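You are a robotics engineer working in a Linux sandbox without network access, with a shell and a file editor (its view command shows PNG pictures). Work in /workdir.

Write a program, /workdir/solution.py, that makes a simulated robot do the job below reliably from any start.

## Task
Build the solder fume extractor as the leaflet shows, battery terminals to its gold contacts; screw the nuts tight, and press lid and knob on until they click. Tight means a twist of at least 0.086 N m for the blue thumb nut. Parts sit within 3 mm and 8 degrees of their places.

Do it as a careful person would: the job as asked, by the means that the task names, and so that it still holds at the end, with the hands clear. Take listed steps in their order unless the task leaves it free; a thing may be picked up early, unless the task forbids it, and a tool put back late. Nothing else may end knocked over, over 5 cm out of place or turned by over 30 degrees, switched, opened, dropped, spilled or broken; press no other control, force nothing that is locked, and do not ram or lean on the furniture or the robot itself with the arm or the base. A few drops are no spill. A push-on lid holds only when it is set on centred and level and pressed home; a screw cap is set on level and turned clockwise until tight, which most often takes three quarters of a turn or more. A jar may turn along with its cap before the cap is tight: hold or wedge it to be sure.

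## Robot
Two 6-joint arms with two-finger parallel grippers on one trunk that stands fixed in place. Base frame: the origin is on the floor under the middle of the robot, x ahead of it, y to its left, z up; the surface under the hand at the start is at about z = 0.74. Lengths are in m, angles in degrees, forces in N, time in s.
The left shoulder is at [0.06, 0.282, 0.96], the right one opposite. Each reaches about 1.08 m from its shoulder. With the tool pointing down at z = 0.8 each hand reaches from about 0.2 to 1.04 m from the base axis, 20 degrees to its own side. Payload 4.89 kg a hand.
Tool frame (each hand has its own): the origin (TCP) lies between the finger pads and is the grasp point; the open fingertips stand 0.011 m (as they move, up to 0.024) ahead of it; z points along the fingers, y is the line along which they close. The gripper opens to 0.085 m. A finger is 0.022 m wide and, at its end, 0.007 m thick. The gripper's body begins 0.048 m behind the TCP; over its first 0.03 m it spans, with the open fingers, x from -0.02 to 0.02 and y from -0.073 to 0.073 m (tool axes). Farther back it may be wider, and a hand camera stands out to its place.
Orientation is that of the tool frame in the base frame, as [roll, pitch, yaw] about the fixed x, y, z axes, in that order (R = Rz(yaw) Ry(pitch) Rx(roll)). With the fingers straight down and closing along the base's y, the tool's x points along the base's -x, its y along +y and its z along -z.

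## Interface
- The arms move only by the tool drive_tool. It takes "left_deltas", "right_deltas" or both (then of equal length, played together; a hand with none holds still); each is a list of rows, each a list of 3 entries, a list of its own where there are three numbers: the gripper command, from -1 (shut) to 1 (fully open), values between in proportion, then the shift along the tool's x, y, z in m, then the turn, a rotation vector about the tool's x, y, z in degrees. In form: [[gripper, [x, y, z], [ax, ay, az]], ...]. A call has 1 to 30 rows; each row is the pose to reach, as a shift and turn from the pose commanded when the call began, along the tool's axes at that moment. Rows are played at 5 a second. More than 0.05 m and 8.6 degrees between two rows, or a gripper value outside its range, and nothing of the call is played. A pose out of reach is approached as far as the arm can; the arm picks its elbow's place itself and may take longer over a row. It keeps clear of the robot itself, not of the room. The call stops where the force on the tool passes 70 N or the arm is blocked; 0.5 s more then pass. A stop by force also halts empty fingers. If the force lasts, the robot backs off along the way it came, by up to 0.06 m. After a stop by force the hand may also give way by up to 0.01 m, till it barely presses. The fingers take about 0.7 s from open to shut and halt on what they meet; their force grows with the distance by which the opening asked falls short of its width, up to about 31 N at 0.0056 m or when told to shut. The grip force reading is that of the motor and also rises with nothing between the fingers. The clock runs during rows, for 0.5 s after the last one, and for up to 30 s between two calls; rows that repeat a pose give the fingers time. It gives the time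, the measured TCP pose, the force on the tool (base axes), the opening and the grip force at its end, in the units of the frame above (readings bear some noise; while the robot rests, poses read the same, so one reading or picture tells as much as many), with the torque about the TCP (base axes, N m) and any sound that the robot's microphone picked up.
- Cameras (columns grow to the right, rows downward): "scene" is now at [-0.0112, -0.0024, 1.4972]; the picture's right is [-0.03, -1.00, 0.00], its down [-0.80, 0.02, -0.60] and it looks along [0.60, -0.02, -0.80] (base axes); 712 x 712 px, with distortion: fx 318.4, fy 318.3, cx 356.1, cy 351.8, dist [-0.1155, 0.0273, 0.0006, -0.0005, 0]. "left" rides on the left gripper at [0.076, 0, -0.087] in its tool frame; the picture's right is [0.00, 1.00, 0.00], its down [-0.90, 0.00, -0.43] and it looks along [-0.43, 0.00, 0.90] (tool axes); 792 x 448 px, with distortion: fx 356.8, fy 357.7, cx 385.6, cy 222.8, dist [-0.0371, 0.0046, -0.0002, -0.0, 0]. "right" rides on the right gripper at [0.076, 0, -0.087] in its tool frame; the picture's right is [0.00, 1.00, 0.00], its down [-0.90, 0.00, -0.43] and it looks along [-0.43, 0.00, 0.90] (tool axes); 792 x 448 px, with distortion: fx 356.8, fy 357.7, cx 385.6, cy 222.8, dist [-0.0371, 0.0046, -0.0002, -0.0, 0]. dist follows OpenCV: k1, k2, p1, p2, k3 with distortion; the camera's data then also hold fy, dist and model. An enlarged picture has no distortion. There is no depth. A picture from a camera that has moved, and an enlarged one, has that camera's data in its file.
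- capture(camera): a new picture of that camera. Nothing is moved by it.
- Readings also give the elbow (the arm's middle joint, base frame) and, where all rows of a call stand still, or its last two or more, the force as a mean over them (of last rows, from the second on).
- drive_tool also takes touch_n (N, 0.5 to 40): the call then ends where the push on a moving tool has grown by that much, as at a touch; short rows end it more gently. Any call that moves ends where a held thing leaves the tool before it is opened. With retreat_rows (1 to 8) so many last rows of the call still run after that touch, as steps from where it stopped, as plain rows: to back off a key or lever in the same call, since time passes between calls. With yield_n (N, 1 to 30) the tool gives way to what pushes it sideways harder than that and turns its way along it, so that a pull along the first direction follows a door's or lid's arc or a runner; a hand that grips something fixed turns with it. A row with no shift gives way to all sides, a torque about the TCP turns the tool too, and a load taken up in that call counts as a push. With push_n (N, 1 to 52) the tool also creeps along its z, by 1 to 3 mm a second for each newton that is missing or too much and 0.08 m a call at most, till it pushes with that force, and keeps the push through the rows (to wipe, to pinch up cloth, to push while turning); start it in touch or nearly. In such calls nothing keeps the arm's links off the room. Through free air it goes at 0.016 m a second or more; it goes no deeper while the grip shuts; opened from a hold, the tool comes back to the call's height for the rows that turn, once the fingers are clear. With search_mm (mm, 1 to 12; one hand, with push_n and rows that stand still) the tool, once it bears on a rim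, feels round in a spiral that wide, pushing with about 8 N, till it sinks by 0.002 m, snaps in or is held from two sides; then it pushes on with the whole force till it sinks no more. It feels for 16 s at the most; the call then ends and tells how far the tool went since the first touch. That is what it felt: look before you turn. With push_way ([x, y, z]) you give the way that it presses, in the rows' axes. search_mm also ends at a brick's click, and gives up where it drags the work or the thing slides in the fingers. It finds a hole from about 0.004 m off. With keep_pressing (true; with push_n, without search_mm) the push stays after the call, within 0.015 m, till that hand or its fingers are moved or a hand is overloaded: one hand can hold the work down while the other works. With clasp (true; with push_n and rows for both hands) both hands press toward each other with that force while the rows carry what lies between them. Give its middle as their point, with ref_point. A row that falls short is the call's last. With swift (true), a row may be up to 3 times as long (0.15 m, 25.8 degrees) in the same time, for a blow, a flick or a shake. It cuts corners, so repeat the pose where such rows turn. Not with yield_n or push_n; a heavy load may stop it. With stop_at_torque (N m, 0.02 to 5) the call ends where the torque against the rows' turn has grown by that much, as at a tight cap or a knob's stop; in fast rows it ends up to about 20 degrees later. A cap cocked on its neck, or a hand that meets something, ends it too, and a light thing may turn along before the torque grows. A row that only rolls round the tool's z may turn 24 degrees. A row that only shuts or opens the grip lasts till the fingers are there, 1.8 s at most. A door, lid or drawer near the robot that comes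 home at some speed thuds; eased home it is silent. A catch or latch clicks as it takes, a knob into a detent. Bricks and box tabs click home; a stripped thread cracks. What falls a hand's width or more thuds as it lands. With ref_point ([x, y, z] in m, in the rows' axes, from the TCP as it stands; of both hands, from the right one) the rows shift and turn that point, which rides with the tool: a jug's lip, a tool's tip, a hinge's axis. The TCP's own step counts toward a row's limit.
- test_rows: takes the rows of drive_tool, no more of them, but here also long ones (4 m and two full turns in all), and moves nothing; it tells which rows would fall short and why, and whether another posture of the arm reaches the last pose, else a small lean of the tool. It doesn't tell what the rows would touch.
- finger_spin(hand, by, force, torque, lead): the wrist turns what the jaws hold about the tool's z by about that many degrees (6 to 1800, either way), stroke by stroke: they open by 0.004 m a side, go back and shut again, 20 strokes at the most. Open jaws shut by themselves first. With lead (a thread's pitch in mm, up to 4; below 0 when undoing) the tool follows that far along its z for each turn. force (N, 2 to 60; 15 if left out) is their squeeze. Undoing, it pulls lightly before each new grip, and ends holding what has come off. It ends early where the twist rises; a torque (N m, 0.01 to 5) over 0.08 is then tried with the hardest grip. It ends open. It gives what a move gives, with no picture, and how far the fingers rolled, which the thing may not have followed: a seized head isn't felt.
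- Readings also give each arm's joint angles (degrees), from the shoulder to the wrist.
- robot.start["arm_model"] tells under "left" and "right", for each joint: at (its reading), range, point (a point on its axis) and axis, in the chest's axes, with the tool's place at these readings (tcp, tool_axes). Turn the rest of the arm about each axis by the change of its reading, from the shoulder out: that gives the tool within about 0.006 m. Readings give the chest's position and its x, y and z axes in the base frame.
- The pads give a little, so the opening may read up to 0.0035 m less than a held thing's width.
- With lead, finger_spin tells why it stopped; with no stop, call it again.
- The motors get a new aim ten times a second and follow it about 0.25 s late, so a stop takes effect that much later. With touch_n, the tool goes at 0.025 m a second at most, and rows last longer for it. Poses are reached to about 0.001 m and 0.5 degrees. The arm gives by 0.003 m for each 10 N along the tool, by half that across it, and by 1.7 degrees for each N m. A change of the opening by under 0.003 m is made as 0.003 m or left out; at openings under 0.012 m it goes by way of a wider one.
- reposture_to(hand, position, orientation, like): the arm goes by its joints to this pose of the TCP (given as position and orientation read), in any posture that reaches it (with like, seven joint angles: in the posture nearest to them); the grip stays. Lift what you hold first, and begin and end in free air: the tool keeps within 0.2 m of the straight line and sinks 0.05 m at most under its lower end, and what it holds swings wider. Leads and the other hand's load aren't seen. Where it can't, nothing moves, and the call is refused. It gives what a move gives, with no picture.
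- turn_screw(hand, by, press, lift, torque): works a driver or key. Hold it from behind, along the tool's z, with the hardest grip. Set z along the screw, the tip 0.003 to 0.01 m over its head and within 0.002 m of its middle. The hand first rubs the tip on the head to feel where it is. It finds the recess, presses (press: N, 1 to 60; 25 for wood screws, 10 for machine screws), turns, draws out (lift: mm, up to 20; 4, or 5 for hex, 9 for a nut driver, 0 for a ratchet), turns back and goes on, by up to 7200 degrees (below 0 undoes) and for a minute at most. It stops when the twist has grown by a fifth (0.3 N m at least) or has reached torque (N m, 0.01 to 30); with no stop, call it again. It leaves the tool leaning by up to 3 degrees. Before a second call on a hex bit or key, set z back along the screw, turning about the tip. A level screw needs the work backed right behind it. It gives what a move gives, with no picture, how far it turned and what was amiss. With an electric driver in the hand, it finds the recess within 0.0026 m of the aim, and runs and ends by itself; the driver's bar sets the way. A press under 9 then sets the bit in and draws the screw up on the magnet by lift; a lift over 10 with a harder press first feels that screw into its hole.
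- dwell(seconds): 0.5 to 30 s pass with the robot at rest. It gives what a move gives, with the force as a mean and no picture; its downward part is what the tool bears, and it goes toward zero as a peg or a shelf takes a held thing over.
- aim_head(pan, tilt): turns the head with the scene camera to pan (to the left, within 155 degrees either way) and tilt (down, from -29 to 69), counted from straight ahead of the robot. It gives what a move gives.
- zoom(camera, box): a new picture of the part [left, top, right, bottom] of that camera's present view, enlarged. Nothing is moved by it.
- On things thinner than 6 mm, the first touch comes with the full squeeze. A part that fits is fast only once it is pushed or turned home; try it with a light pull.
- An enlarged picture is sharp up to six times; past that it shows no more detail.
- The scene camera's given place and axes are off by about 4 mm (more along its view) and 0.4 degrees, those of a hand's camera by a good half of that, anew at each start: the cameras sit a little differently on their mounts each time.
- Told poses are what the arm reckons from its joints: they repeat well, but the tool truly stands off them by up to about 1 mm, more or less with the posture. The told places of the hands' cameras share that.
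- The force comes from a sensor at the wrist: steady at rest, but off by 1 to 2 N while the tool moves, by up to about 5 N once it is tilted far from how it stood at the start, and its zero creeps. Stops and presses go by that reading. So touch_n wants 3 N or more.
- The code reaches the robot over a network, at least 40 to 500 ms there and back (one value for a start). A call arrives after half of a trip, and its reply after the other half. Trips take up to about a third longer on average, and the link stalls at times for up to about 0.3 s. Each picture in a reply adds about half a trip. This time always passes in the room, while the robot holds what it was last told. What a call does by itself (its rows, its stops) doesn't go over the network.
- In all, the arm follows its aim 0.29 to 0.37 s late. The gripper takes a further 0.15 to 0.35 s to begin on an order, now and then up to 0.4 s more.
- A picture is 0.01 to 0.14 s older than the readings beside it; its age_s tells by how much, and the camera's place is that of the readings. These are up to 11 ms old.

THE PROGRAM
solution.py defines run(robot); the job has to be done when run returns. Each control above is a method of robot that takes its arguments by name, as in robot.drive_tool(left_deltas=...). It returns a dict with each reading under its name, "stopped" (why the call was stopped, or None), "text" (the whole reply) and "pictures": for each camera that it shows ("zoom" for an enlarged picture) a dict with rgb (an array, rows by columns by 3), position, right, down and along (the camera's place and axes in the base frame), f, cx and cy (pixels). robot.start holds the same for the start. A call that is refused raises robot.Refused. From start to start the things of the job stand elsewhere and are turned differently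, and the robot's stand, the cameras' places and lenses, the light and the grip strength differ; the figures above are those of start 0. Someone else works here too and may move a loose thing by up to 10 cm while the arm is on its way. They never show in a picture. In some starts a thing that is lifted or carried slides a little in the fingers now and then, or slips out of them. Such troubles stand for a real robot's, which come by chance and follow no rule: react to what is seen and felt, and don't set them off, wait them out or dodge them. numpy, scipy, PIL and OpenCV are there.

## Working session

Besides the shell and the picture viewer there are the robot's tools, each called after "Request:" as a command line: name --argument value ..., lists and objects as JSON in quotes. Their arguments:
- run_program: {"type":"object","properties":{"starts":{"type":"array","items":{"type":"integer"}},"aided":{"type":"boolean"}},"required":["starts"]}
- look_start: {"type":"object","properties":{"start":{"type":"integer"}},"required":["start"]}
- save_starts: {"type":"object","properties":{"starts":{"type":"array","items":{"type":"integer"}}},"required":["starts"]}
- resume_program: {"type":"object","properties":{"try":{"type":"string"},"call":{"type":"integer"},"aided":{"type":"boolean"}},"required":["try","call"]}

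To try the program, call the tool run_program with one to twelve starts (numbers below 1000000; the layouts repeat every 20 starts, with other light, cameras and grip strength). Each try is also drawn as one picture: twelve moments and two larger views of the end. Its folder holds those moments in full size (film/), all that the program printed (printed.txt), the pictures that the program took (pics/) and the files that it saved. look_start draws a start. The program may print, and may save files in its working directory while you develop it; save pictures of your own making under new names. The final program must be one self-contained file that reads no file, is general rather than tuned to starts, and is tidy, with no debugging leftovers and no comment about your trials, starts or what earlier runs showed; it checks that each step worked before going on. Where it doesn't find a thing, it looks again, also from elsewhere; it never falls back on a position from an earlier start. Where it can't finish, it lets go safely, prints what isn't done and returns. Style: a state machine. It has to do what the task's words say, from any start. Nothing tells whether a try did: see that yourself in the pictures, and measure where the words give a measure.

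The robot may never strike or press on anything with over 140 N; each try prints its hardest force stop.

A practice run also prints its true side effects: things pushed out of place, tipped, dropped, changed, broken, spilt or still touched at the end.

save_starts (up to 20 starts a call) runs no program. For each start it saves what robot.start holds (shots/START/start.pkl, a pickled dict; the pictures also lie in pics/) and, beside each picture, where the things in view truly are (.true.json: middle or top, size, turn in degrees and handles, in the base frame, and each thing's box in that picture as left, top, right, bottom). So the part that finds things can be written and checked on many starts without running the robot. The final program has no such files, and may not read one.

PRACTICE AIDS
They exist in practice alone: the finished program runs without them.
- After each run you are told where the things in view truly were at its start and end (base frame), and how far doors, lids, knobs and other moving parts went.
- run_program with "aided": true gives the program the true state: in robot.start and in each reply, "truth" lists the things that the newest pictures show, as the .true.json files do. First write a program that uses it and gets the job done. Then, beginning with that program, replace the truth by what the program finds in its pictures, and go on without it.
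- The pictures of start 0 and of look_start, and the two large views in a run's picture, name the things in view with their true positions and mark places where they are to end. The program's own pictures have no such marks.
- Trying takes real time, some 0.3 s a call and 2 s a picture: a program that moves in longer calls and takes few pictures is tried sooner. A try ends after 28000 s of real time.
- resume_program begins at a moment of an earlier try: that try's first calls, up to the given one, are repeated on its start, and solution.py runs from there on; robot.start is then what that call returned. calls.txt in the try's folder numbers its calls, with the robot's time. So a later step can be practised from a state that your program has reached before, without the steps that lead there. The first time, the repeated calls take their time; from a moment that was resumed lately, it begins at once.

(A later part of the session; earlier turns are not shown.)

Request:
run_program --starts '[112,113,114,115,116,117,118,119,120,121,122,123]'

```text
start 112: the program ran to its end; ended at 1285 s after 382 calls; force stops 0; side effects: none; picture: runs/023_start112/film.png
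truly, at the start (base frame, m): extractor base middle [0.641, -0.014, 0.787], turned 89.0 degrees; carbon filter middle [0.715, -0.224, 0.752], turned -91.0 degrees; dust filter middle [0.713, -0.306, 0.751], turned -91.0 degrees; fan duct middle [0.597, 0.239, 0.76], turned -90.0 degrees; extractor fan middle [0.597, 0.145, 0.756], turned -90.0 degrees; finger guard middle [0.701, 0.239, 0.75], turned -90.0 degrees; nine volt battery middle [0.609, -0.212, 0.752], turned -91.0 degrees; battery lid middle [0.608, -0.276, 0.754], turned -91.0 degrees; speed knob middle [0.606, -0.338, 0.752], turned -91.0 degrees; blue thumb nut middle [0.672, 0.173, 0.754], turned -90.0 degrees; blue thumb nut middle [0.722, 0.173, 0.754], turned -90.0 degrees; blue thumb nut middle [0.672, 0.123, 0.754], turned -90.0 degrees; blue thumb nut middle [0.722, 0.123, 0.754], turned -90.0 degrees; filter parts tray middle [0.656, -0.275, 0.746], turned -91.0 degrees; fan parts tray middle [0.649, 0.192, 0.746], turned -90.0 degrees; orange workshop t-shirt middle [0.659, -0.539, 0.776], its own corners (two of the hem, then the upper outer ends) [[0.663, -0.458, 0.742], [0.682, -0.534, 0.741], [0.561, -0.555, 0.741], [0.732, -0.478, 0.743]], the middle of its top edge [0.607, -0.629, 0.742], 17% lying open
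truly, at the end (base frame, m): extractor base middle [0.641, -0.014, 0.787], turned 89.0 degrees; carbon filter middle [0.639, -0.056, 0.77], turned -93.0 degrees; fan duct middle [0.64, -0.056, 0.778], turned -91.0 degrees; extractor fan middle [0.64, -0.057, 0.806], turned -91.0 degrees; finger guard middle [0.64, -0.056, 0.825], turned -91.0 degrees; battery lid middle [0.642, 0.016, 0.773], turned -92.0 degrees; speed knob middle [0.643, 0.056, 0.774], turned -3.0 degrees; blue thumb nut middle [0.664, -0.081, 0.832], turned -123.0 degrees; blue thumb nut middle [0.614, -0.08, 0.832], turned -129.0 degrees; blue thumb nut middle [0.616, -0.03, 0.832], turned -129.0 degrees; blue thumb nut middle [0.666, -0.031, 0.832], turned -126.0 degrees; orange workshop t-shirt middle [0.659, -0.539, 0.776], its own corners (two of the hem, then the upper outer ends) [[0.663, -0.458, 0.742], [0.682, -0.534, 0.741], [0.561, -0.555, 0.741], [0.732, -0.478, 0.743]], the middle of its top edge [0.607, -0.629, 0.742], 17% lying open; yellow plug middle [0.477, 0.635, 0.746], turned -90.0 degrees; filter parts tray middle [0.656, -0.275, 0.746], turned -91.0 degrees; fan parts tray middle [0.649, 0.192, 0.746], turned -90.0 degrees
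fan: a close look doesn't show it
The fume extractor is built.

start 113: the program ran to its end; ended at 1319 s after 398 calls; force stops 0; side effects: none; picture: runs/023_start113/film.png
truly, at the start (base frame, m): extractor base middle [0.644, -0.124, 0.787], turned 9.0 degrees; carbon filter middle [0.707, -0.25, 0.752], turned -90.0 degrees; dust filter middle [0.707, -0.332, 0.751], turned -90.0 degrees; fan duct middle [0.612, 0.197, 0.76], turned -92.0 degrees; extractor fan middle [0.609, 0.103, 0.756], turned -92.0 degrees; finger guard middle [0.716, 0.194, 0.75], turned -92.0 degrees; nine volt battery middle [0.609, -0.233, 0.752], turned -143.0 degrees; battery lid middle [0.601, -0.304, 0.754], turned -90.0 degrees; speed knob middle [0.601, -0.366, 0.752], turned -90.0 degrees; blue thumb nut middle [0.685, 0.129, 0.754], turned -92.0 degrees; blue thumb nut middle [0.735, 0.128, 0.754], turned -92.0 degrees; blue thumb nut middle [0.684, 0.079, 0.754], turned -92.0 degrees; blue thumb nut middle [0.734, 0.078, 0.754], turned -92.0 degrees; filter parts tray middle [0.649, -0.302, 0.746], turned -90.0 degrees; fan parts tray middle [0.662, 0.149, 0.746], turned -92.0 degrees; orange workshop t-shirt middle [0.659, -0.588, 0.776], its own corners (two of the hem, then the upper outer ends) [[0.664, -0.508, 0.742], [0.682, -0.584, 0.741], [0.561, -0.605, 0.741], [0.732, -0.528, 0.743]], the middle of its top edge [0.607, -0.679, 0.742], 17% lying open
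truly, at the end (base frame, m): extractor base middle [0.643, -0.124, 0.787], turned 9.0 degrees; fan duct middle [0.602, -0.13, 0.778], turned -82.0 degrees; extractor fan middle [0.601, -0.13, 0.806], turned -81.0 degrees; finger guard middle [0.602, -0.13, 0.825], turned -81.0 degrees; battery lid middle [0.672, -0.119, 0.773], turned -171.0 degrees; speed knob middle [0.712, -0.113, 0.774], turned -81.0 degrees; blue thumb nut middle [0.622, -0.102, 0.832], turned -114.0 degrees; blue thumb nut middle [0.63, -0.151, 0.832], turned -113.0 degrees; blue thumb nut middle [0.58, -0.159, 0.832], turned -118.0 degrees; blue thumb nut middle [0.573, -0.109, 0.832], turned -121.0 degrees; yellow plug middle [0.476, 0.585, 0.746], turned -90.0 degrees; orange workshop t-shirt middle [0.659, -0.588, 0.776], its own corners (two of the hem, then the upper outer ends) [[0.664, -0.508, 0.742], [0.682, -0.584, 0.741], [0.561, -0.605, 0.741], [0.732, -0.528, 0.743]], the middle of its top edge [0.607, -0.679, 0.742], 17% lying open; filter parts tray middle [0.649, -0.302, 0.746], turned -90.0 degrees
carbon filter: a close look doesn't show it
The fume extractor is built.

start 114: the program ran to its end; ended at 1471 s after 395 calls; force stops 0; side effects: none; picture: runs/023_start114/film.png
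truly, at the start (base frame, m): extractor base middle [0.619, -0.04, 0.787], turned -17.0 degrees; carbon filter middle [0.657, -0.2, 0.752], turned -90.0 degrees; dust filter middle [0.657, -0.282, 0.751], turned -90.0 degrees; fan duct middle [0.547, 0.239, 0.76], turned -90.0 degrees; extractor fan middle [0.547, 0.145, 0.756], turned -90.0 degrees; finger guard middle [0.651, 0.239, 0.75], turned -90.0 degrees; nine volt battery middle [0.551, -0.19, 0.752], turned -90.0 degrees; battery lid middle [0.551, -0.254, 0.754], turned -90.0 degrees; speed knob middle [0.551, -0.316, 0.752], turned -90.0 degrees; blue thumb nut middle [0.622, 0.173, 0.754], turned -90.0 degrees; blue thumb nut middle [0.672, 0.173, 0.754], turned -90.0 degrees; blue thumb nut middle [0.622, 0.123, 0.754], turned -90.0 degrees; blue thumb nut middle [0.672, 0.123, 0.754], turned -90.0 degrees; filter parts tray middle [0.599, -0.252, 0.746], turned -90.0 degrees; fan parts tray middle [0.599, 0.192, 0.746], turned -90.0 degrees; orange workshop t-shirt middle [0.609, -0.539, 0.776], its own corners (two of the hem, then the upper outer ends) [[0.613, -0.458, 0.742], [0.632, -0.534, 0.741], [0.511, -0.555, 0.741], [0.682, -0.478, 0.743]], the middle of its top edge [0.557, -0.629, 0.742], 17% lying open
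truly, at the end (base frame, m): extractor base middle [0.618, -0.04, 0.787], turned -17.0 degrees; fan duct middle [0.578, -0.028, 0.778], turned -107.0 degrees; extractor fan middle [0.578, -0.028, 0.806], turned -107.0 degrees; finger guard middle [0.577, -0.027, 0.825], turned -107.0 degrees; battery lid middle [0.647, -0.048, 0.773], turned 163.0 degrees; speed knob middle [0.685, -0.06, 0.774], turned -107.0 degrees; blue thumb nut middle [0.546, -0.044, 0.832], turned -177.0 degrees; blue thumb nut middle [0.594, -0.059, 0.832], turned -141.0 degrees; blue thumb nut middle [0.609, -0.011, 0.832], turned -142.0 degrees; blue thumb nut middle [0.561, 0.004, 0.832], turned -141.0 degrees; orange workshop t-shirt middle [0.609, -0.539, 0.776], its own corners (two of the hem, then the upper outer ends) [[0.613, -0.458, 0.742], [0.632, -0.534, 0.741], [0.511, -0.555, 0.741], [0.682, -0.478, 0.743]], the middle of its top edge [0.557, -0.629, 0.742], 17% lying open; yellow plug middle [0.427, 0.635, 0.746], turned -90.0 degrees; filter parts tray middle [0.599, -0.252, 0.746], turned -90.0 degrees; fan parts tray middle [0.599, 0.192, 0.746], turned -90.0 degrees
carbon filter: a close look doesn't show it
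The fume extractor is built.

start 115: the program ran to its end; ended at 1286 s after 387 calls; force stops 0; side effects: none; picture: runs/023_start115/film.png
truly, at the start (base frame, m): extractor base middle [0.581, -0.019, 0.787], turned -144.0 degrees; carbon filter middle [0.654, -0.218, 0.752], turned -84.0 degrees; dust filter middle [0.662, -0.3, 0.751], turned -84.0 degrees; fan duct middle [0.547, 0.239, 0.76], turned -90.0 degrees; extractor fan middle [0.547, 0.145, 0.756], turned -90.0 degrees; finger guard middle [0.651, 0.239, 0.75], turned -90.0 degrees; nine volt battery middle [0.588, -0.208, 0.752], turned 48.0 degrees; battery lid middle [0.554, -0.282, 0.754], turned -84.0 degrees; speed knob middle [0.56, -0.344, 0.752], turned -84.0 degrees; blue thumb nut middle [0.622, 0.173, 0.754], turned -90.0 degrees; blue thumb nut middle [0.672, 0.173, 0.754], turned -90.0 degrees; blue thumb nut middle [0.622, 0.123, 0.754], turned -90.0 degrees; blue thumb nut middle [0.672, 0.123, 0.754], turned -90.0 degrees; fan parts tray middle [0.599, 0.192, 0.746], turned -90.0 degrees; filter parts tray middle [0.602, -0.276, 0.746], turned -84.0 degrees; fume extractor leaflet middle [0.853, -0.005, 0.873], turned -91.0 degrees
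truly, at the end (base frame, m): extractor base middle [0.581, -0.018, 0.787], turned -144.0 degrees; carbon filter middle [0.615, 0.006, 0.77], turned -48.0 degrees; fan duct middle [0.615, 0.006, 0.778], turned -54.0 degrees; extractor fan middle [0.615, 0.006, 0.806], turned -54.0 degrees; finger guard middle [0.615, 0.006, 0.825], turned -54.0 degrees; battery lid middle [0.557, -0.036, 0.773], turned 36.0 degrees; speed knob middle [0.525, -0.059, 0.774], turned -46.0 degrees; blue thumb nut middle [0.621, 0.041, 0.832], turned -86.0 degrees; blue thumb nut middle [0.65, 0.001, 0.832], turned -91.0 degrees; blue thumb nut middle [0.61, -0.029, 0.832], turned -85.0 degrees; blue thumb nut middle [0.581, 0.012, 0.832], turned -89.0 degrees; orange workshop t-shirt middle [0.609, -0.539, 0.776], its own corners (two of the hem, then the upper outer ends) [[0.613, -0.458, 0.742], [0.632, -0.534, 0.741], [0.511, -0.555, 0.741], [0.682, -0.478, 0.743]], the middle of its top edge [0.557, -0.629, 0.742], 17% lying open; yellow plug middle [0.427, 0.635, 0.746], turned -90.0 degrees; filter parts tray middle [0.602, -0.276, 0.746], turned -84.0 degrees; fan parts tray middle [0.599, 0.192, 0.746], turned -90.0 degrees
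The fume extractor is built.

start 116: the program ran to its end; ended at 1381 s after 408 calls; force stops 0; side effects: none; picture: runs/023_start116/film.png
truly, at the start (base frame, m): extractor base middle [0.586, -0.026, 0.787], turned -157.0 degrees; carbon filter middle [0.663, -0.21, 0.752], turned -95.0 degrees; dust filter middle [0.656, -0.292, 0.751], turned -95.0 degrees; fan duct middle [0.545, 0.234, 0.76], turned -85.0 degrees; extractor fan middle [0.554, 0.14, 0.756], turned -85.0 degrees; finger guard middle [0.649, 0.243, 0.75], turned -85.0 degrees; nine volt battery middle [0.558, -0.191, 0.752], turned -95.0 degrees; battery lid middle [0.553, -0.254, 0.754], turned -95.0 degrees; speed knob middle [0.547, -0.316, 0.752], turned -95.0 degrees; blue thumb nut middle [0.626, 0.175, 0.754], turned -85.0 degrees; blue thumb nut middle [0.676, 0.18, 0.754], turned -85.0 degrees; blue thumb nut middle [0.631, 0.125, 0.754], turned -85.0 degrees; blue thumb nut middle [0.68, 0.13, 0.754], turned -85.0 degrees; filter parts tray middle [0.601, -0.257, 0.746], turned -95.0 degrees; fume extractor leaflet middle [0.833, -0.06, 0.873], turned -90.0 degrees; fan parts tray middle [0.601, 0.192, 0.746], turned -85.0 degrees
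truly, at the end (base frame, m): extractor base middle [0.586, -0.024, 0.787], turned -156.0 degrees; fan duct middle [0.624, -0.008, 0.778], turned -66.0 degrees; extractor fan middle [0.625, -0.008, 0.806], turned -66.0 degrees; finger guard middle [0.624, -0.008, 0.825], turned -66.0 degrees; battery lid middle [0.558, -0.037, 0.773], turned -156.0 degrees; speed knob middle [0.522, -0.053, 0.774], turned -76.0 degrees; blue thumb nut middle [0.637, 0.026, 0.832], turned -90.0 degrees; blue thumb nut middle [0.657, -0.02, 0.832], turned -95.0 degrees; blue thumb nut middle [0.611, -0.04, 0.832], turned -90.0 degrees; blue thumb nut middle [0.591, 0.005, 0.832], turned -93.0 degrees; orange workshop t-shirt middle [0.609, -0.539, 0.776], its own corners (two of the hem, then the upper outer ends) [[0.613, -0.458, 0.742], [0.632, -0.534, 0.741], [0.511, -0.555, 0.741], [0.682, -0.478, 0.743]], the middle of its top edge [0.557, -0.629, 0.742], 17% lying open; yellow plug middle [0.427, 0.635, 0.746], turned -90.0 degrees; filter parts tray middle [0.601, -0.257, 0.746], turned -95.0 degrees; fan parts tray middle [0.601, 0.192, 0.746], turned -85.0 degrees
battery: the right hand was stopped: stopped in row 5 (right hand): the held thing left the tool; the commanded pose is now the measured one
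The fume extractor is built.

start 117: the program ran to its end; ended at 1342 s after 387 calls; force stops 0; side effects: none; picture: runs/023_start117/film.png
truly, at the start (base frame, m): extractor base middle [0.611, -0.109, 0.787], turned -163.0 degrees; carbon filter middle [0.707, -0.25, 0.752], turned -90.0 degrees; dust filter middle [0.707, -0.332, 0.751], turned -90.0 degrees; fan duct middle [0.611, 0.192, 0.76], turned -89.0 degrees; extractor fan middle [0.612, 0.098, 0.756], turned -89.0 degrees; finger guard middle [0.715, 0.193, 0.75], turned -89.0 degrees; nine volt battery middle [0.601, -0.24, 0.752], turned -90.0 degrees; battery lid middle [0.601, -0.304, 0.754], turned -90.0 degrees; speed knob middle [0.601, -0.366, 0.752], turned -90.0 degrees; blue thumb nut middle [0.687, 0.127, 0.754], turned -89.0 degrees; blue thumb nut middle [0.737, 0.128, 0.754], turned -89.0 degrees; blue thumb nut middle [0.687, 0.077, 0.754], turned -89.0 degrees; blue thumb nut middle [0.737, 0.078, 0.754], turned -89.0 degrees; filter parts tray middle [0.649, -0.302, 0.746], turned -90.0 degrees; fan parts tray middle [0.663, 0.146, 0.746], turned -89.0 degrees; fume extractor leaflet middle [0.883, 0.019, 0.873], turned -90.0 degrees
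truly, at the end (base frame, m): extractor base middle [0.611, -0.109, 0.787], turned -162.0 degrees; fan duct middle [0.651, -0.097, 0.778], turned -73.0 degrees; extractor fan middle [0.651, -0.097, 0.806], turned -73.0 degrees; finger guard middle [0.651, -0.097, 0.825], turned -73.0 degrees; battery lid middle [0.583, -0.118, 0.773], turned -162.0 degrees; speed knob middle [0.544, -0.13, 0.774], turned -72.0 degrees; blue thumb nut middle [0.668, -0.065, 0.832], turned -108.0 degrees; blue thumb nut middle [0.683, -0.112, 0.832], turned -109.0 degrees; blue thumb nut middle [0.635, -0.128, 0.832], turned -97.0 degrees; blue thumb nut middle [0.62, -0.08, 0.832], turned -106.0 degrees; yellow plug middle [0.477, 0.585, 0.746], turned -90.0 degrees; orange workshop t-shirt middle [0.659, -0.589, 0.776], its own corners (two of the hem, then the upper outer ends) [[0.663, -0.508, 0.742], [0.682, -0.584, 0.741], [0.561, -0.605, 0.741], [0.732, -0.528, 0.743]], the middle of its top edge [0.607, -0.679, 0.742], 17% lying open; filter parts tray middle [0.649, -0.302, 0.746], turned -90.0 degrees
dust filter: a close look doesn't show it
The fume extractor is built.

start 118: the program ran to its end; ended at 1321 s after 400 calls; force stops 0; side effects: none; picture: runs/023_start118/film.png
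truly, at the start (base frame, m): extractor base middle [0.707, 0.018, 0.787], turned -93.0 degrees; carbon filter middle [0.757, -0.15, 0.752], turned -90.0 degrees; dust filter middle [0.757, -0.232, 0.751], turned -90.0 degrees; fan duct middle [0.647, 0.289, 0.76], turned -90.0 degrees; extractor fan middle [0.647, 0.195, 0.756], turned -90.0 degrees; finger guard middle [0.751, 0.289, 0.75], turned -90.0 degrees; nine volt battery middle [0.683, -0.14, 0.752], turned -46.0 degrees; battery lid middle [0.651, -0.204, 0.754], turned -90.0 degrees; speed knob middle [0.651, -0.266, 0.752], turned -90.0 degrees; blue thumb nut middle [0.722, 0.223, 0.754], turned -90.0 degrees; blue thumb nut middle [0.772, 0.223, 0.754], turned -90.0 degrees; blue thumb nut middle [0.722, 0.173, 0.754], turned -90.0 degrees; blue thumb nut middle [0.772, 0.173, 0.754], turned -90.0 degrees; fan parts tray middle [0.699, 0.242, 0.746], turned -90.0 degrees; filter parts tray middle [0.699, -0.202, 0.746], turned -90.0 degrees; yellow plug middle [0.527, 0.685, 0.746], turned -90.0 degrees
truly, at the end (base frame, m): extractor base middle [0.707, 0.019, 0.787], turned -93.0 degrees; carbon filter middle [0.709, 0.061, 0.77], turned -93.0 degrees; fan duct middle [0.709, 0.06, 0.778], turned -93.0 degrees; extractor fan middle [0.709, 0.061, 0.806], turned -93.0 degrees; finger guard middle [0.709, 0.06, 0.825], turned -93.0 degrees; battery lid middle [0.705, -0.011, 0.773], turned 87.0 degrees; speed knob middle [0.703, -0.051, 0.774], turned -3.0 degrees; blue thumb nut middle [0.733, 0.035, 0.832], turned -117.0 degrees; blue thumb nut middle [0.735, 0.084, 0.832], turned -126.0 degrees; blue thumb nut middle [0.686, 0.087, 0.832], turned -123.0 degrees; blue thumb nut middle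 [0.683, 0.037, 0.832], turned -120.0 degrees; orange workshop t-shirt middle [0.709, -0.489, 0.776], its own corners (two of the hem, then the upper outer ends) [[0.713, -0.408, 0.742], [0.732, -0.484, 0.741], [0.611, -0.505, 0.741], [0.782, -0.428, 0.743]], the middle of its top edge [0.657, -0.579, 0.742], 17% lying open; yellow plug middle [0.527, 0.685, 0.746], turned -90.0 degrees; fan parts tray middle [0.699, 0.242, 0.746], turned -90.0 degrees
The fume extractor is built.

start 119: the program ran to its end; ended at 2242 s after 580 calls; force stops 0; side effects: none; picture: runs/023_start119/film.png
truly, at the start (base frame, m): extractor base middle [0.574, -0.051, 0.787], turned 0.0 degrees; carbon filter middle [0.66, -0.269, 0.752], turned -92.0 degrees; dust filter middle [0.656, -0.351, 0.751], turned -92.0 degrees; fan duct middle [0.557, 0.2, 0.76], turned -93.0 degrees; extractor fan middle [0.551, 0.106, 0.756], turned -93.0 degrees; finger guard middle [0.661, 0.193, 0.75], turned -93.0 degrees; nine volt battery middle [0.549, -0.303, 0.752], turned 178.0 degrees; battery lid middle [0.599, -0.321, 0.754], turned 3.0 degrees; speed knob middle [0.549, -0.38, 0.752], turned -92.0 degrees; blue thumb nut middle [0.628, 0.129, 0.754], turned -93.0 degrees; blue thumb nut middle [0.678, 0.126, 0.754], turned -93.0 degrees; blue thumb nut middle [0.625, 0.079, 0.754], turned -93.0 degrees; blue thumb nut middle [0.675, 0.076, 0.754], turned -93.0 degrees; filter parts tray middle [0.599, -0.319, 0.746], turned -92.0 degrees; fan parts tray middle [0.606, 0.15, 0.746], turned -93.0 degrees
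truly, at the end (base frame, m): extractor base middle [0.571, -0.051, 0.787], turned 0.0 degrees; carbon filter middle [0.529, -0.051, 0.77], turned -93.0 degrees; dust filter middle [0.529, -0.051, 0.782], turned -86.0 degrees; fan duct middle [0.529, -0.051, 0.778], turned -91.0 degrees; extractor fan middle [0.529, -0.051, 0.806], turned -91.0 degrees; finger guard middle [0.529, -0.051, 0.825], turned -91.0 degrees; nine volt battery middle [0.601, -0.052, 0.77], turned 0.0 degrees; battery lid middle [0.601, -0.051, 0.773], turned 0.0 degrees; speed knob middle [0.641, -0.052, 0.774], turned -93.0 degrees; blue thumb nut middle [0.554, -0.026, 0.832], turned -127.0 degrees; blue thumb nut middle [0.554, -0.076, 0.832], turned -127.0 degrees; blue thumb nut middle [0.504, -0.076, 0.832], turned -119.0 degrees; blue thumb nut middle [0.504, -0.026, 0.832], turned -130.0 degrees; yellow plug middle [0.427, 0.585, 0.746], turned -90.0 degrees; filter parts tray middle [0.599, -0.319, 0.746], turned -92.0 degrees; orange workshop t-shirt middle [0.609, -0.589, 0.776], its own corners (two of the hem, then the upper outer ends) [[0.613, -0.508, 0.742], [0.632, -0.584, 0.741], [0.511, -0.605, 0.741], [0.682, -0.528, 0.743]], the middle of its top edge [0.557, -0.679, 0.742], 17% lying open
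dust filter: a finger met something on the way down
fan: the left hand was stopped: stopped in row 6 (left hand): the held thing left the tool; the commanded pose is now the measured one
battery lid: a close look doesn't show it
battery lid: a close look doesn't show it
battery lid: it isn't where it was
The fume extractor is built.

start 120: the program ran to its end; ended at 1335 s after 415 calls; force stops 0; side effects: none; picture: runs/023_start120/film.png
truly, at the start (base frame, m): extractor base middle [0.57, -0.04, 0.787], turned -37.0 degrees; carbon filter middle [0.657, -0.213, 0.752], turned -86.0 degrees; dust filter middle [0.662, -0.295, 0.751], turned -86.0 degrees; fan duct middle [0.547, 0.239, 0.76], turned -90.0 degrees; extractor fan middle [0.547, 0.145, 0.756], turned -90.0 degrees; finger guard middle [0.651, 0.239, 0.75], turned -90.0 degrees; nine volt battery middle [0.55, -0.21, 0.752], turned -86.0 degrees; battery lid middle [0.555, -0.274, 0.754], turned -86.0 degrees; speed knob middle [0.559, -0.336, 0.752], turned -86.0 degrees; blue thumb nut middle [0.622, 0.173, 0.754], turned -90.0 degrees; blue thumb nut middle [0.672, 0.173, 0.754], turned -90.0 degrees; blue thumb nut middle [0.622, 0.123, 0.754], turned -90.0 degrees; blue thumb nut middle [0.672, 0.123, 0.754], turned -90.0 degrees; filter parts tray middle [0.602, -0.269, 0.746], turned -86.0 degrees; fan parts tray middle [0.599, 0.192, 0.746], turned -90.0 degrees; fume extractor leaflet middle [0.849, 0.035, 0.873], turned -88.0 degrees
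truly, at the end (base frame, m): extractor base middle [0.568, -0.038, 0.787], turned -38.0 degrees; fan duct middle [0.535, -0.012, 0.778], turned -128.0 degrees; extractor fan middle [0.535, -0.012, 0.806], turned -128.0 degrees; finger guard middle [0.534, -0.012, 0.825], turned -128.0 degrees; battery lid middle [0.591, -0.056, 0.773], turned -38.0 degrees; speed knob middle [0.623, -0.081, 0.774], turned -118.0 degrees; blue thumb nut middle [0.499, -0.017, 0.832], turned -161.0 degrees; blue thumb nut middle [0.53, 0.023, 0.832], turned -170.0 degrees; blue thumb nut middle [0.57, -0.008, 0.832], turned -163.0 degrees; blue thumb nut middle [0.539, -0.047, 0.832], turned -162.0 degrees; orange workshop t-shirt middle [0.609, -0.539, 0.776], its own corners (two of the hem, then the upper outer ends) [[0.613, -0.458, 0.742], [0.632, -0.534, 0.741], [0.511, -0.555, 0.741], [0.682, -0.478, 0.743]], the middle of its top edge [0.557, -0.629, 0.742], 17% lying open; yellow plug middle [0.427, 0.635, 0.746], turned -90.0 degrees; filter parts tray middle [0.602, -0.269, 0.746], turned -86.0 degrees; fan parts tray middle [0.599, 0.192, 0.746], turned -90.0 degrees
The fume extractor is built.

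start 121: the program ran to its end; ended at 1226 s after 401 calls; force stops 0; side effects: none; picture: runs/023_start121/film.png
truly, at the start (base frame, m): extractor base middle [0.566, -0.036, 0.787], turned 131.0 degrees; carbon filter middle [0.657, -0.2, 0.752], turned -90.0 degrees; dust filter middle [0.657, -0.282, 0.751], turned -90.0 degrees; fan duct middle [0.547, 0.239, 0.76], turned -90.0 degrees; extractor fan middle [0.547, 0.145, 0.756], turned -90.0 degrees; finger guard middle [0.651, 0.239, 0.75], turned -90.0 degrees; nine volt battery middle [0.551, -0.19, 0.752], turned -90.0 degrees; battery lid middle [0.551, -0.254, 0.754], turned -90.0 degrees; speed knob middle [0.551, -0.316, 0.752], turned -90.0 degrees; blue thumb nut middle [0.622, 0.173, 0.754], turned -90.0 degrees; blue thumb nut middle [0.672, 0.173, 0.754], turned -90.0 degrees; blue thumb nut middle [0.622, 0.123, 0.754], turned -90.0 degrees; blue thumb nut middle [0.672, 0.123, 0.754], turned -90.0 degrees; filter parts tray middle [0.599, -0.252, 0.746], turned -90.0 degrees; fan parts tray middle [0.599, 0.192, 0.746], turned -90.0 degrees; fume extractor leaflet middle [0.87, 0.045, 0.873], turned -86.0 degrees
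truly, at the end (base frame, m): extractor base middle [0.567, -0.035, 0.787], turned 131.0 degrees; carbon filter middle [0.595, -0.067, 0.77], turned -48.0 degrees; fan duct middle [0.596, -0.066, 0.778], turned -49.0 degrees; extractor fan middle [0.595, -0.066, 0.806], turned -49.0 degrees; finger guard middle [0.596, -0.066, 0.825], turned -49.0 degrees; battery lid middle [0.548, -0.012, 0.773], turned -49.0 degrees; speed knob middle [0.521, 0.018, 0.774], turned -139.0 degrees; blue thumb nut middle [0.63, -0.069, 0.832], turned -83.0 degrees; blue thumb nut middle [0.593, -0.102, 0.832], turned -83.0 degrees; blue thumb nut middle [0.56, -0.064, 0.832], turned -78.0 degrees; blue thumb nut middle [0.597, -0.031, 0.832], turned -78.0 degrees; orange workshop t-shirt middle [0.609, -0.539, 0.776], its own corners (two of the hem, then the upper outer ends) [[0.613, -0.458, 0.742], [0.632, -0.534, 0.741], [0.511, -0.555, 0.741], [0.682, -0.478, 0.743]], the middle of its top edge [0.557, -0.629, 0.742], 17% lying open; yellow plug middle [0.427, 0.635, 0.746], turned -90.0 degrees; filter parts tray middle [0.599, -0.252, 0.746], turned -90.0 degrees; fan parts tray middle [0.599, 0.192, 0.746], turned -90.0 degrees
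battery: a close look doesn't show it
The fume extractor is built.

start 122: the program ran to its end; ended at 1309 s after 403 calls; force stops 0; side effects: none; picture: runs/023_start122/film.png
truly, at the start (base frame, m): extractor base middle [0.666, 0.017, 0.787], turned 153.0 degrees; carbon filter middle [0.755, -0.151, 0.752], turned -90.0 degrees; dust filter middle [0.755, -0.233, 0.751], turned -90.0 degrees; fan duct middle [0.647, 0.289, 0.76], turned -90.0 degrees; extractor fan middle [0.647, 0.195, 0.756], turned -90.0 degrees; finger guard middle [0.751, 0.289, 0.75], turned -90.0 degrees; nine volt battery middle [0.649, -0.141, 0.752], turned -90.0 degrees; battery lid middle [0.649, -0.205, 0.754], turned -90.0 degrees; speed knob middle [0.649, -0.267, 0.752], turned -90.0 degrees; blue thumb nut middle [0.722, 0.223, 0.754], turned -90.0 degrees; blue thumb nut middle [0.772, 0.223, 0.754], turned -90.0 degrees; blue thumb nut middle [0.722, 0.173, 0.754], turned -90.0 degrees; blue thumb nut middle [0.772, 0.173, 0.754], turned -90.0 degrees; filter parts tray middle [0.697, -0.203, 0.746], turned -90.0 degrees; fan parts tray middle [0.699, 0.242, 0.746], turned -90.0 degrees
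truly, at the end (base frame, m): extractor base middle [0.667, 0.017, 0.787], turned 153.0 degrees; carbon filter middle [0.704, -0.001, 0.77], turned -117.0 degrees; dust filter middle [0.704, -0.002, 0.782], turned -132.0 degrees; fan duct middle [0.705, -0.002, 0.778], turned -117.0 degrees; extractor fan middle [0.705, -0.002, 0.806], turned -117.0 degrees; finger guard middle [0.704, -0.002, 0.825], turned -117.0 degrees; nine volt battery middle [0.641, 0.03, 0.77], turned 153.0 degrees; battery lid middle [0.64, 0.031, 0.773], turned 153.0 degrees; speed knob middle [0.605, 0.049, 0.774], turned -117.0 degrees; blue thumb nut middle [0.671, -0.013, 0.832], turned -140.0 degrees; blue thumb nut middle [0.694, 0.032, 0.832], turned -147.0 degrees; blue thumb nut middle [0.738, 0.009, 0.832], turned -149.0 degrees; blue thumb nut middle [0.716, -0.036, 0.832], turned -153.0 degrees; orange workshop t-shirt middle [0.709, -0.489, 0.776], its own corners (two of the hem, then the upper outer ends) [[0.713, -0.408, 0.742], [0.732, -0.484, 0.741], [0.611, -0.505, 0.741], [0.782, -0.428, 0.743]], the middle of its top edge [0.657, -0.579, 0.742], 17% lying open; yellow plug middle [0.527, 0.685, 0.746], turned -90.0 degrees; fan parts tray middle [0.699, 0.242, 0.746], turned -90.0 degrees
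dust filter: a close look doesn't show it
The fume extractor is built.

start 123: the program ran to its end; ended at 1264 s after 398 calls; force stops 0; side effects: none; picture: runs/023_start123/film.png
truly, at the start (base frame, m): extractor base middle [0.61, 0.011, 0.787], turned -15.0 degrees; carbon filter middle [0.657, -0.2, 0.752], turned -90.0 degrees; dust filter middle [0.657, -0.282, 0.751], turned -90.0 degrees; fan duct middle [0.547, 0.239, 0.76], turned -90.0 degrees; extractor fan middle [0.547, 0.145, 0.756], turned -90.0 degrees; finger guard middle [0.651, 0.239, 0.75], turned -90.0 degrees; nine volt battery middle [0.551, -0.19, 0.752], turned -90.0 degrees; battery lid middle [0.59, -0.246, 0.754], turned 97.0 degrees; speed knob middle [0.551, -0.316, 0.752], turned -90.0 degrees; blue thumb nut middle [0.622, 0.173, 0.754], turned -90.0 degrees; blue thumb nut middle [0.672, 0.173, 0.754], turned -90.0 degrees; blue thumb nut middle [0.622, 0.123, 0.754], turned -90.0 degrees; blue thumb nut middle [0.672, 0.123, 0.754], turned -90.0 degrees; fan parts tray middle [0.599, 0.192, 0.746], turned -90.0 degrees; filter parts tray middle [0.599, -0.252, 0.746], turned -90.0 degrees; fume extractor leaflet middle [0.876, -0.036, 0.873], turned -88.0 degrees
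truly, at the end (base frame, m): extractor base middle [0.608, 0.012, 0.787], turned -15.0 degrees; carbon filter middle [0.568, 0.023, 0.77], turned -105.0 degrees; fan duct middle [0.568, 0.022, 0.778], turned -105.0 degrees; extractor fan middle [0.569, 0.023, 0.806], turned 165.0 degrees; finger guard middle [0.568, 0.022, 0.825], turned -105.0 degrees; battery lid middle [0.637, 0.004, 0.773], turned 165.0 degrees; speed knob middle [0.676, -0.007, 0.774], turned -105.0 degrees; blue thumb nut middle [0.537, 0.005, 0.832], turned -138.0 degrees; blue thumb nut middle [0.55, 0.053, 0.832], turned -143.0 degrees; blue thumb nut middle [0.599, 0.04, 0.832], turned -130.0 degrees; blue thumb nut middle [0.585, -0.008, 0.832], turned -133.0 degrees; orange workshop t-shirt middle [0.609, -0.539, 0.776], its own corners (two of the hem, then the upper outer ends) [[0.613, -0.458, 0.742], [0.632, -0.534, 0.741], [0.511, -0.555, 0.741], [0.682, -0.478, 0.743]], the middle of its top edge [0.557, -0.629, 0.742], 17% lying open; yellow plug middle [0.427, 0.635, 0.746], turned -90.0 degrees; filter parts tray middle [0.599, -0.252, 0.746], turned -90.0 degrees; fan parts tray middle [0.599, 0.192, 0.746], turned -90.0 degrees
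The fume extractor is built.
```

View /workdir/runs/023_start119/film.png

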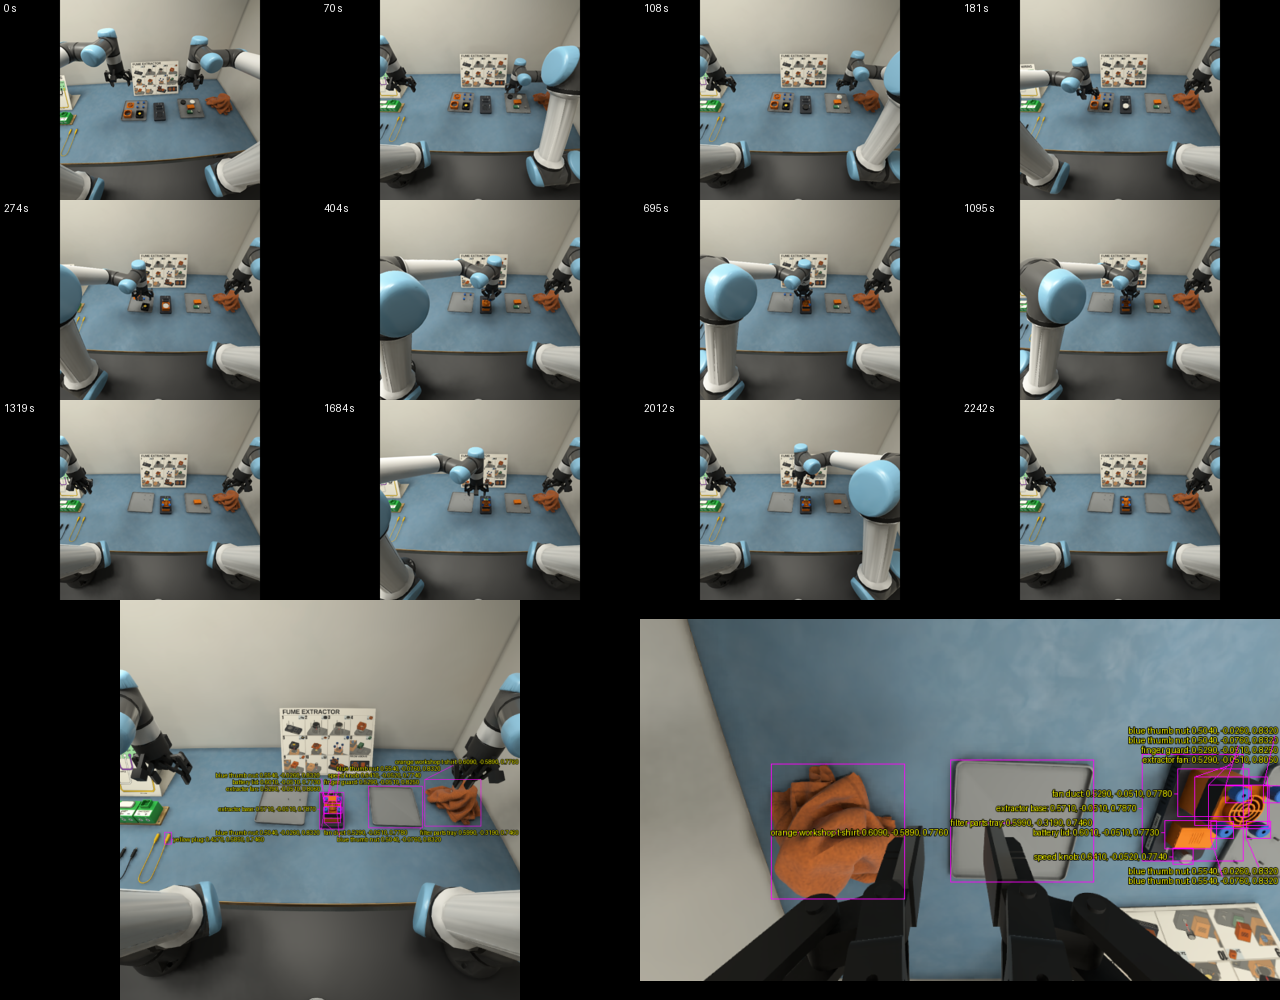

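```bash
cd /workdir; cat dev/pics.py; ls runs/023_start119 | head; ls runs/023_start119/pics | wc -l; sed -n 1,5p runs/023_start119/calls.txt | cut -c1-250; grep -n -i -E "heard|left the tool|stopped" runs/023_start119/calls.txt | cut -c1-220 | head -70
```

```text
import sys,glob,os,cv2,numpy as np
def zoomfile(run,call):
    calls=[int(l.split()[0]) for l in open(f'/workdir/runs/{run}/calls.txt') if l.split()[-1]=='zoom']
    fs=sorted(glob.glob(f'/workdir/runs/{run}/pics/*_zoom.png'),key=lambda p:int(os.path.basename(p).split('_')[0]))
    return dict(zip(calls,fs))[call]
if __name__=='__main__':
    cols=int(sys.argv[1]); ims=[]
    for a in sys.argv[2:]:
        r,c=a.split(':'); im=cv2.imread(zoomfile(r,int(c)) if c.isdigit() else f'/workdir/runs/{r}/{c}.jpg')
        w=1500//cols; im=cv2.resize((255*(im/255.)**(0.75 if c.isdigit() else 1)).astype(np.uint8),(w,w*448//792),interpolation=cv2.INTER_AREA); ims.append(im)
    while len(ims)%cols: ims.append(0*ims[0])
    cv2.imwrite('/workdir/dev/v/m.png',np.vstack([np.hstack(ims[i:i+cols]) for i in range(0,len(ims),cols)]))
calls.txt
film
film.png
pics
printed.txt
solution.py
402
1 1.1 s dwell
2 1.2 s capture
3 2.4 s dwell
4 2.5 s capture
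5 5.3 s drive_tool
```

```bash
cd /workdir; cat runs/023_start119/printed.txt; awk '{printf "%s:%s:%s ", $1,int($2),substr($4,1,1)}' runs/023_start119/calls.txt | fold -w 220
```

```text
dust filter: a finger met something on the way down
fan: the left hand was stopped: stopped in row 6 (left hand): the held thing left the tool; the commanded pose is now the measured one
battery lid: a close look doesn't show it
battery lid: a close look doesn't show it
battery lid: it isn't where it was
The fume extractor is built.
1:1:d 2:1:c 3:2:d 4:2:c 5:5:d 6:7:d 7:8:a 8:8:c 9:9:z 10:9:z 11:9:z 12:9:z 13:43:d 14:43:z 15:47:d 16:47:z 17:53:d 18:54:z 19:58:d 20:58:z 21:61:d 22:61:z 23:66:d 24:66:z 25:70:d 26:70:z 27:71:d 28:73:d 29:75:d 30:77:d 3
1:81:d 32:81:z 33:82:d 34:87:d 35:87:z 36:88:z 37:90:d 38:91:d 39:92:d 40:92:d 41:93:d 42:94:d 43:96:d 44:98:d 45:100:d 46:102:d 47:102:z 48:102:z 49:107:d 50:107:z 51:111:d 52:111:z 53:113:d 54:114:d 55:116:d 56:119:d 5
7:121:d 58:121:z 59:125:d 60:125:z 61:126:d 62:128:d 63:130:d 64:132:d 65:136:d 66:136:z 67:138:d 68:142:d 69:142:z 70:143:z 71:145:d 72:147:d 73:149:d 74:151:d 75:151:z 76:151:z 77:156:d 78:160:d 79:160:z 80:164:d 81:16
4:z 82:170:d 83:170:z 84:174:d 85:174:z 86:176:d 87:176:z 88:180:d 89:180:z 90:184:d 91:184:z 92:185:d 93:188:d 94:190:d 95:192:d 96:195:d 97:195:z 98:197:d 99:199:d 100:199:z 101:200:z 102:201:d 103:203:d 104:208:d 105:
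211:d 106:212:d 107:214:d 108:214:z 109:215:z 110:218:d 111:218:z 112:222:d 113:222:z 114:224:d 115:226:d 116:227:d 117:228:d 118:230:d 119:231:d 120:233:d 121:235:d 122:236:d 123:238:d 124:238:z 125:239:z 126:241:d 127:
241:z 128:273:d 129:273:z 130:277:d 131:277:z 132:307:z 133:314:d 134:314:z 135:316:d 136:318:d 137:320:d 138:322:d 139:325:d 140:325:z 141:326:d 142:329:d 143:329:z 144:329:z 145:331:d 146:332:d 147:333:d 148:334:d 149:
335:d 150:337:d 151:340:d 152:342:d 153:344:d 154:345:d 155:346:z 156:346:z 157:351:d 158:351:z 159:355:d 160:355:z 161:357:d 162:359:d 163:360:d 164:362:d 165:363:d 166:367:d 167:367:z 168:369:d 169:371:d 170:371:z 171:
372:z 172:374:d 173:375:d 174:377:d 175:378:d 176:380:d 177:382:d 178:383:d 179:384:z 180:384:z 181:389:d 182:389:z 183:392:d 184:392:z 185:393:d 186:395:d 187:397:d 188:399:d 189:402:d 190:402:z 191:403:d 192:406:d 193:
406:z 194:406:z 195:408:d 196:409:d 197:410:d 198:412:d 199:414:d 200:416:d 201:417:d 202:418:z 203:418:z 204:422:d 205:424:d 206:425:d 207:426:d 208:427:d 209:428:d 210:492:f 211:553:f 212:576:f 213:577:d 214:579:d 215:
582:d 216:582:z 217:583:z 218:587:d 219:587:z 220:590:d 221:590:z 222:591:d 223:593:d 224:595:d 225:597:d 226:600:d 227:600:z 228:602:d 229:604:d 230:604:z 231:604:z 232:606:d 233:607:d 234:608:d 235:609:d 236:610:d 237:
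611:d 238:613:d 239:614:d 240:616:d 241:617:d 242:619:d 243:619:z 244:619:z 245:623:d 246:626:d 247:626:d 248:627:d 249:628:d 250:629:d 251:630:d 252:695:f 253:755:f 254:778:f 255:780:d 256:781:d 257:785:d 258:785:z 259:
786:z 260:789:d 261:789:z 262:792:d 263:792:z 264:794:d 265:796:d 266:798:d 267:799:d 268:803:d 269:803:z 270:804:d 271:806:d 272:806:z 273:807:z 274:809:d 275:810:d 276:811:d 277:812:d 278:813:d 279:814:d 280:816:d 281:
817:d 282:818:d 283:820:d 284:821:d 285:822:z 286:822:z 287:826:d 288:828:d 289:893:f 290:954:f 291:978:f 292:979:d 293:981:d 294:983:d 295:983:z 296:984:z 297:987:d 298:987:z 299:990:d 300:990:z 301:992:d 302:994:d 303:
996:d 304:997:d 305:1001:d 306:1001:z 307:1002:d 308:1005:d 309:1005:z 310:1005:z 311:1008:d 312:1008:d 313:1009:d 314:1010:d 315:1011:d 316:1012:d 317:1014:d 318:1015:d 319:1017:d 320:1018:d 321:1020:d 322:1020:z 323:10
21:z 324:1025:d 325:1027:d 326:1028:d 327:1029:d 328:1030:d 329:1094:f 330:1155:f 331:1178:f 332:1179:d 333:1180:d 334:1184:d 335:1184:z 336:1185:z 337:1190:d 338:1193:d 339:1193:z 340:1196:d 341:1196:z 342:1198:d 343:12
00:d 344:1202:d 345:1203:d 346:1210:d 347:1210:z 348:1212:d 349:1216:d 350:1217:z 351:1217:z 352:1219:d 353:1220:d 354:1221:d 355:1222:d 356:1223:d 357:1224:d 358:1225:d 359:1227:d 360:1229:d 361:1230:d 362:1232:d 363:12
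32:d 364:1233:z 365:1233:z 366:1235:d 367:1236:d 368:1237:d 369:1239:d 370:1241:d 371:1244:d 372:1246:d 373:1247:d 374:1249:d 375:1251:d 376:1251:z 377:1252:z 378:1259:d 379:1259:z 380:1265:d 381:1265:z 382:1267:d 383:12
69:d 384:1272:d 385:1274:a 386:1274:c 387:1274:z 388:1274:z 389:1274:z 390:1274:z 391:1285:d 392:1285:z 393:1291:d 394:1291:z 395:1293:d 396:1296:d 397:1299:d 398:1300:a 399:1300:c 400:1300:z 401:1300:z 402:1300:z 403:13
01:z 404:1311:d 405:1311:z 406:1314:d 407:1315:d 408:1318:d 409:1319:a 410:1319:c 411:1319:z 412:1319:z 413:1320:z 414:1320:z 415:1332:d 416:1332:z 417:1337:d 418:1339:d 419:1339:z 420:1342:d 421:1345:d 422:1345:z 423:13
50:d 424:1350:z 425:1353:d 426:1353:z 427:1357:d 428:1357:z 429:1363:d 430:1363:z 431:1368:d 432:1370:d 433:1370:z 434:1372:d 435:1374:d 436:1374:z 437:1380:d 438:1380:z 439:1381:z 440:1384:d 441:1384:z 442:1411:d 443:14
11:z 444:1414:d 445:1414:z 446:1447:d 447:1447:z 448:1450:d 449:1450:z 450:1484:d 451:1485:a 452:1485:c 453:1485:z 454:1485:z 455:1485:z 456:1486:z 457:1519:d 458:1520:z 459:1522:d 460:1522:z 461:1554:d 462:1554:z 463:15
57:d 464:1557:z 465:1589:d 466:1590:z 467:1621:d 468:1624:d 469:1624:z 470:1656:d 471:1656:z 472:1659:d 473:1659:z 474:1683:d 475:1683:z 476:1686:d 477:1686:z 478:1712:d 479:1712:z 480:1716:d 481:1716:z 482:1742:d 483:17
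44:d 484:1744:z 485:1776:d 486:1777:z 487:1779:d 488:1779:z 489:1809:d 490:1809:z 491:1812:d 492:1812:z 493:1837:d 494:1837:z 495:1840:d 496:1840:z 497:1868:d 498:1868:z 499:1888:d 500:1889:z 501:1891:d 502:1891:z 503:18
94:d 504:1894:z 505:1897:d 506:1897:z 507:1900:d 508:1900:z 509:1928:d 510:1928:z 511:1931:d 512:1932:z 513:1957:d 514:1958:z 515:1960:d 516:1960:z 517:1984:d 518:1985:z 519:1987:d 520:1987:z 521:2012:d 522:2012:z 523:20
45:d 524:2045:z 525:2048:d 526:2048:z 527:2083:d 528:2083:z 529:2117:d 530:2117:z 531:2120:d 532:2120:z 533:2151:z 534:2157:d 535:2157:z 536:2159:d 537:2161:d 538:2162:d 539:2163:d 540:2165:d 541:2169:d 542:2169:z 543:21
71:d 544:2175:d 545:2176:z 546:2176:z 547:2178:d 548:2181:d 549:2182:d 550:2184:d 551:2187:d 552:2188:d 553:2191:d 554:2191:z 555:2192:z 556:2197:d 557:2197:z 558:2200:d 559:2200:z 560:2202:d 561:2204:d 562:2206:d 563:22
07:d 564:2212:d 565:2212:z 566:2214:d 567:2218:d 568:2218:z 569:2219:z 570:2221:d 571:2223:d 572:2225:d 573:2227:d 574:2230:d 575:2232:d 576:2234:d 577:2236:d 578:2236:z 579:2237:z 580:2242:d 
```

```bash
cd /workdir/dev; r=023_start119; python3 pics.py 3 $r:377 $r:379 $r:381 $r:389 $r:392 $r:394 $r:405 $r:416 $r:419 $r:533 $r:535 $r:555
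```

```text
(no output)
```

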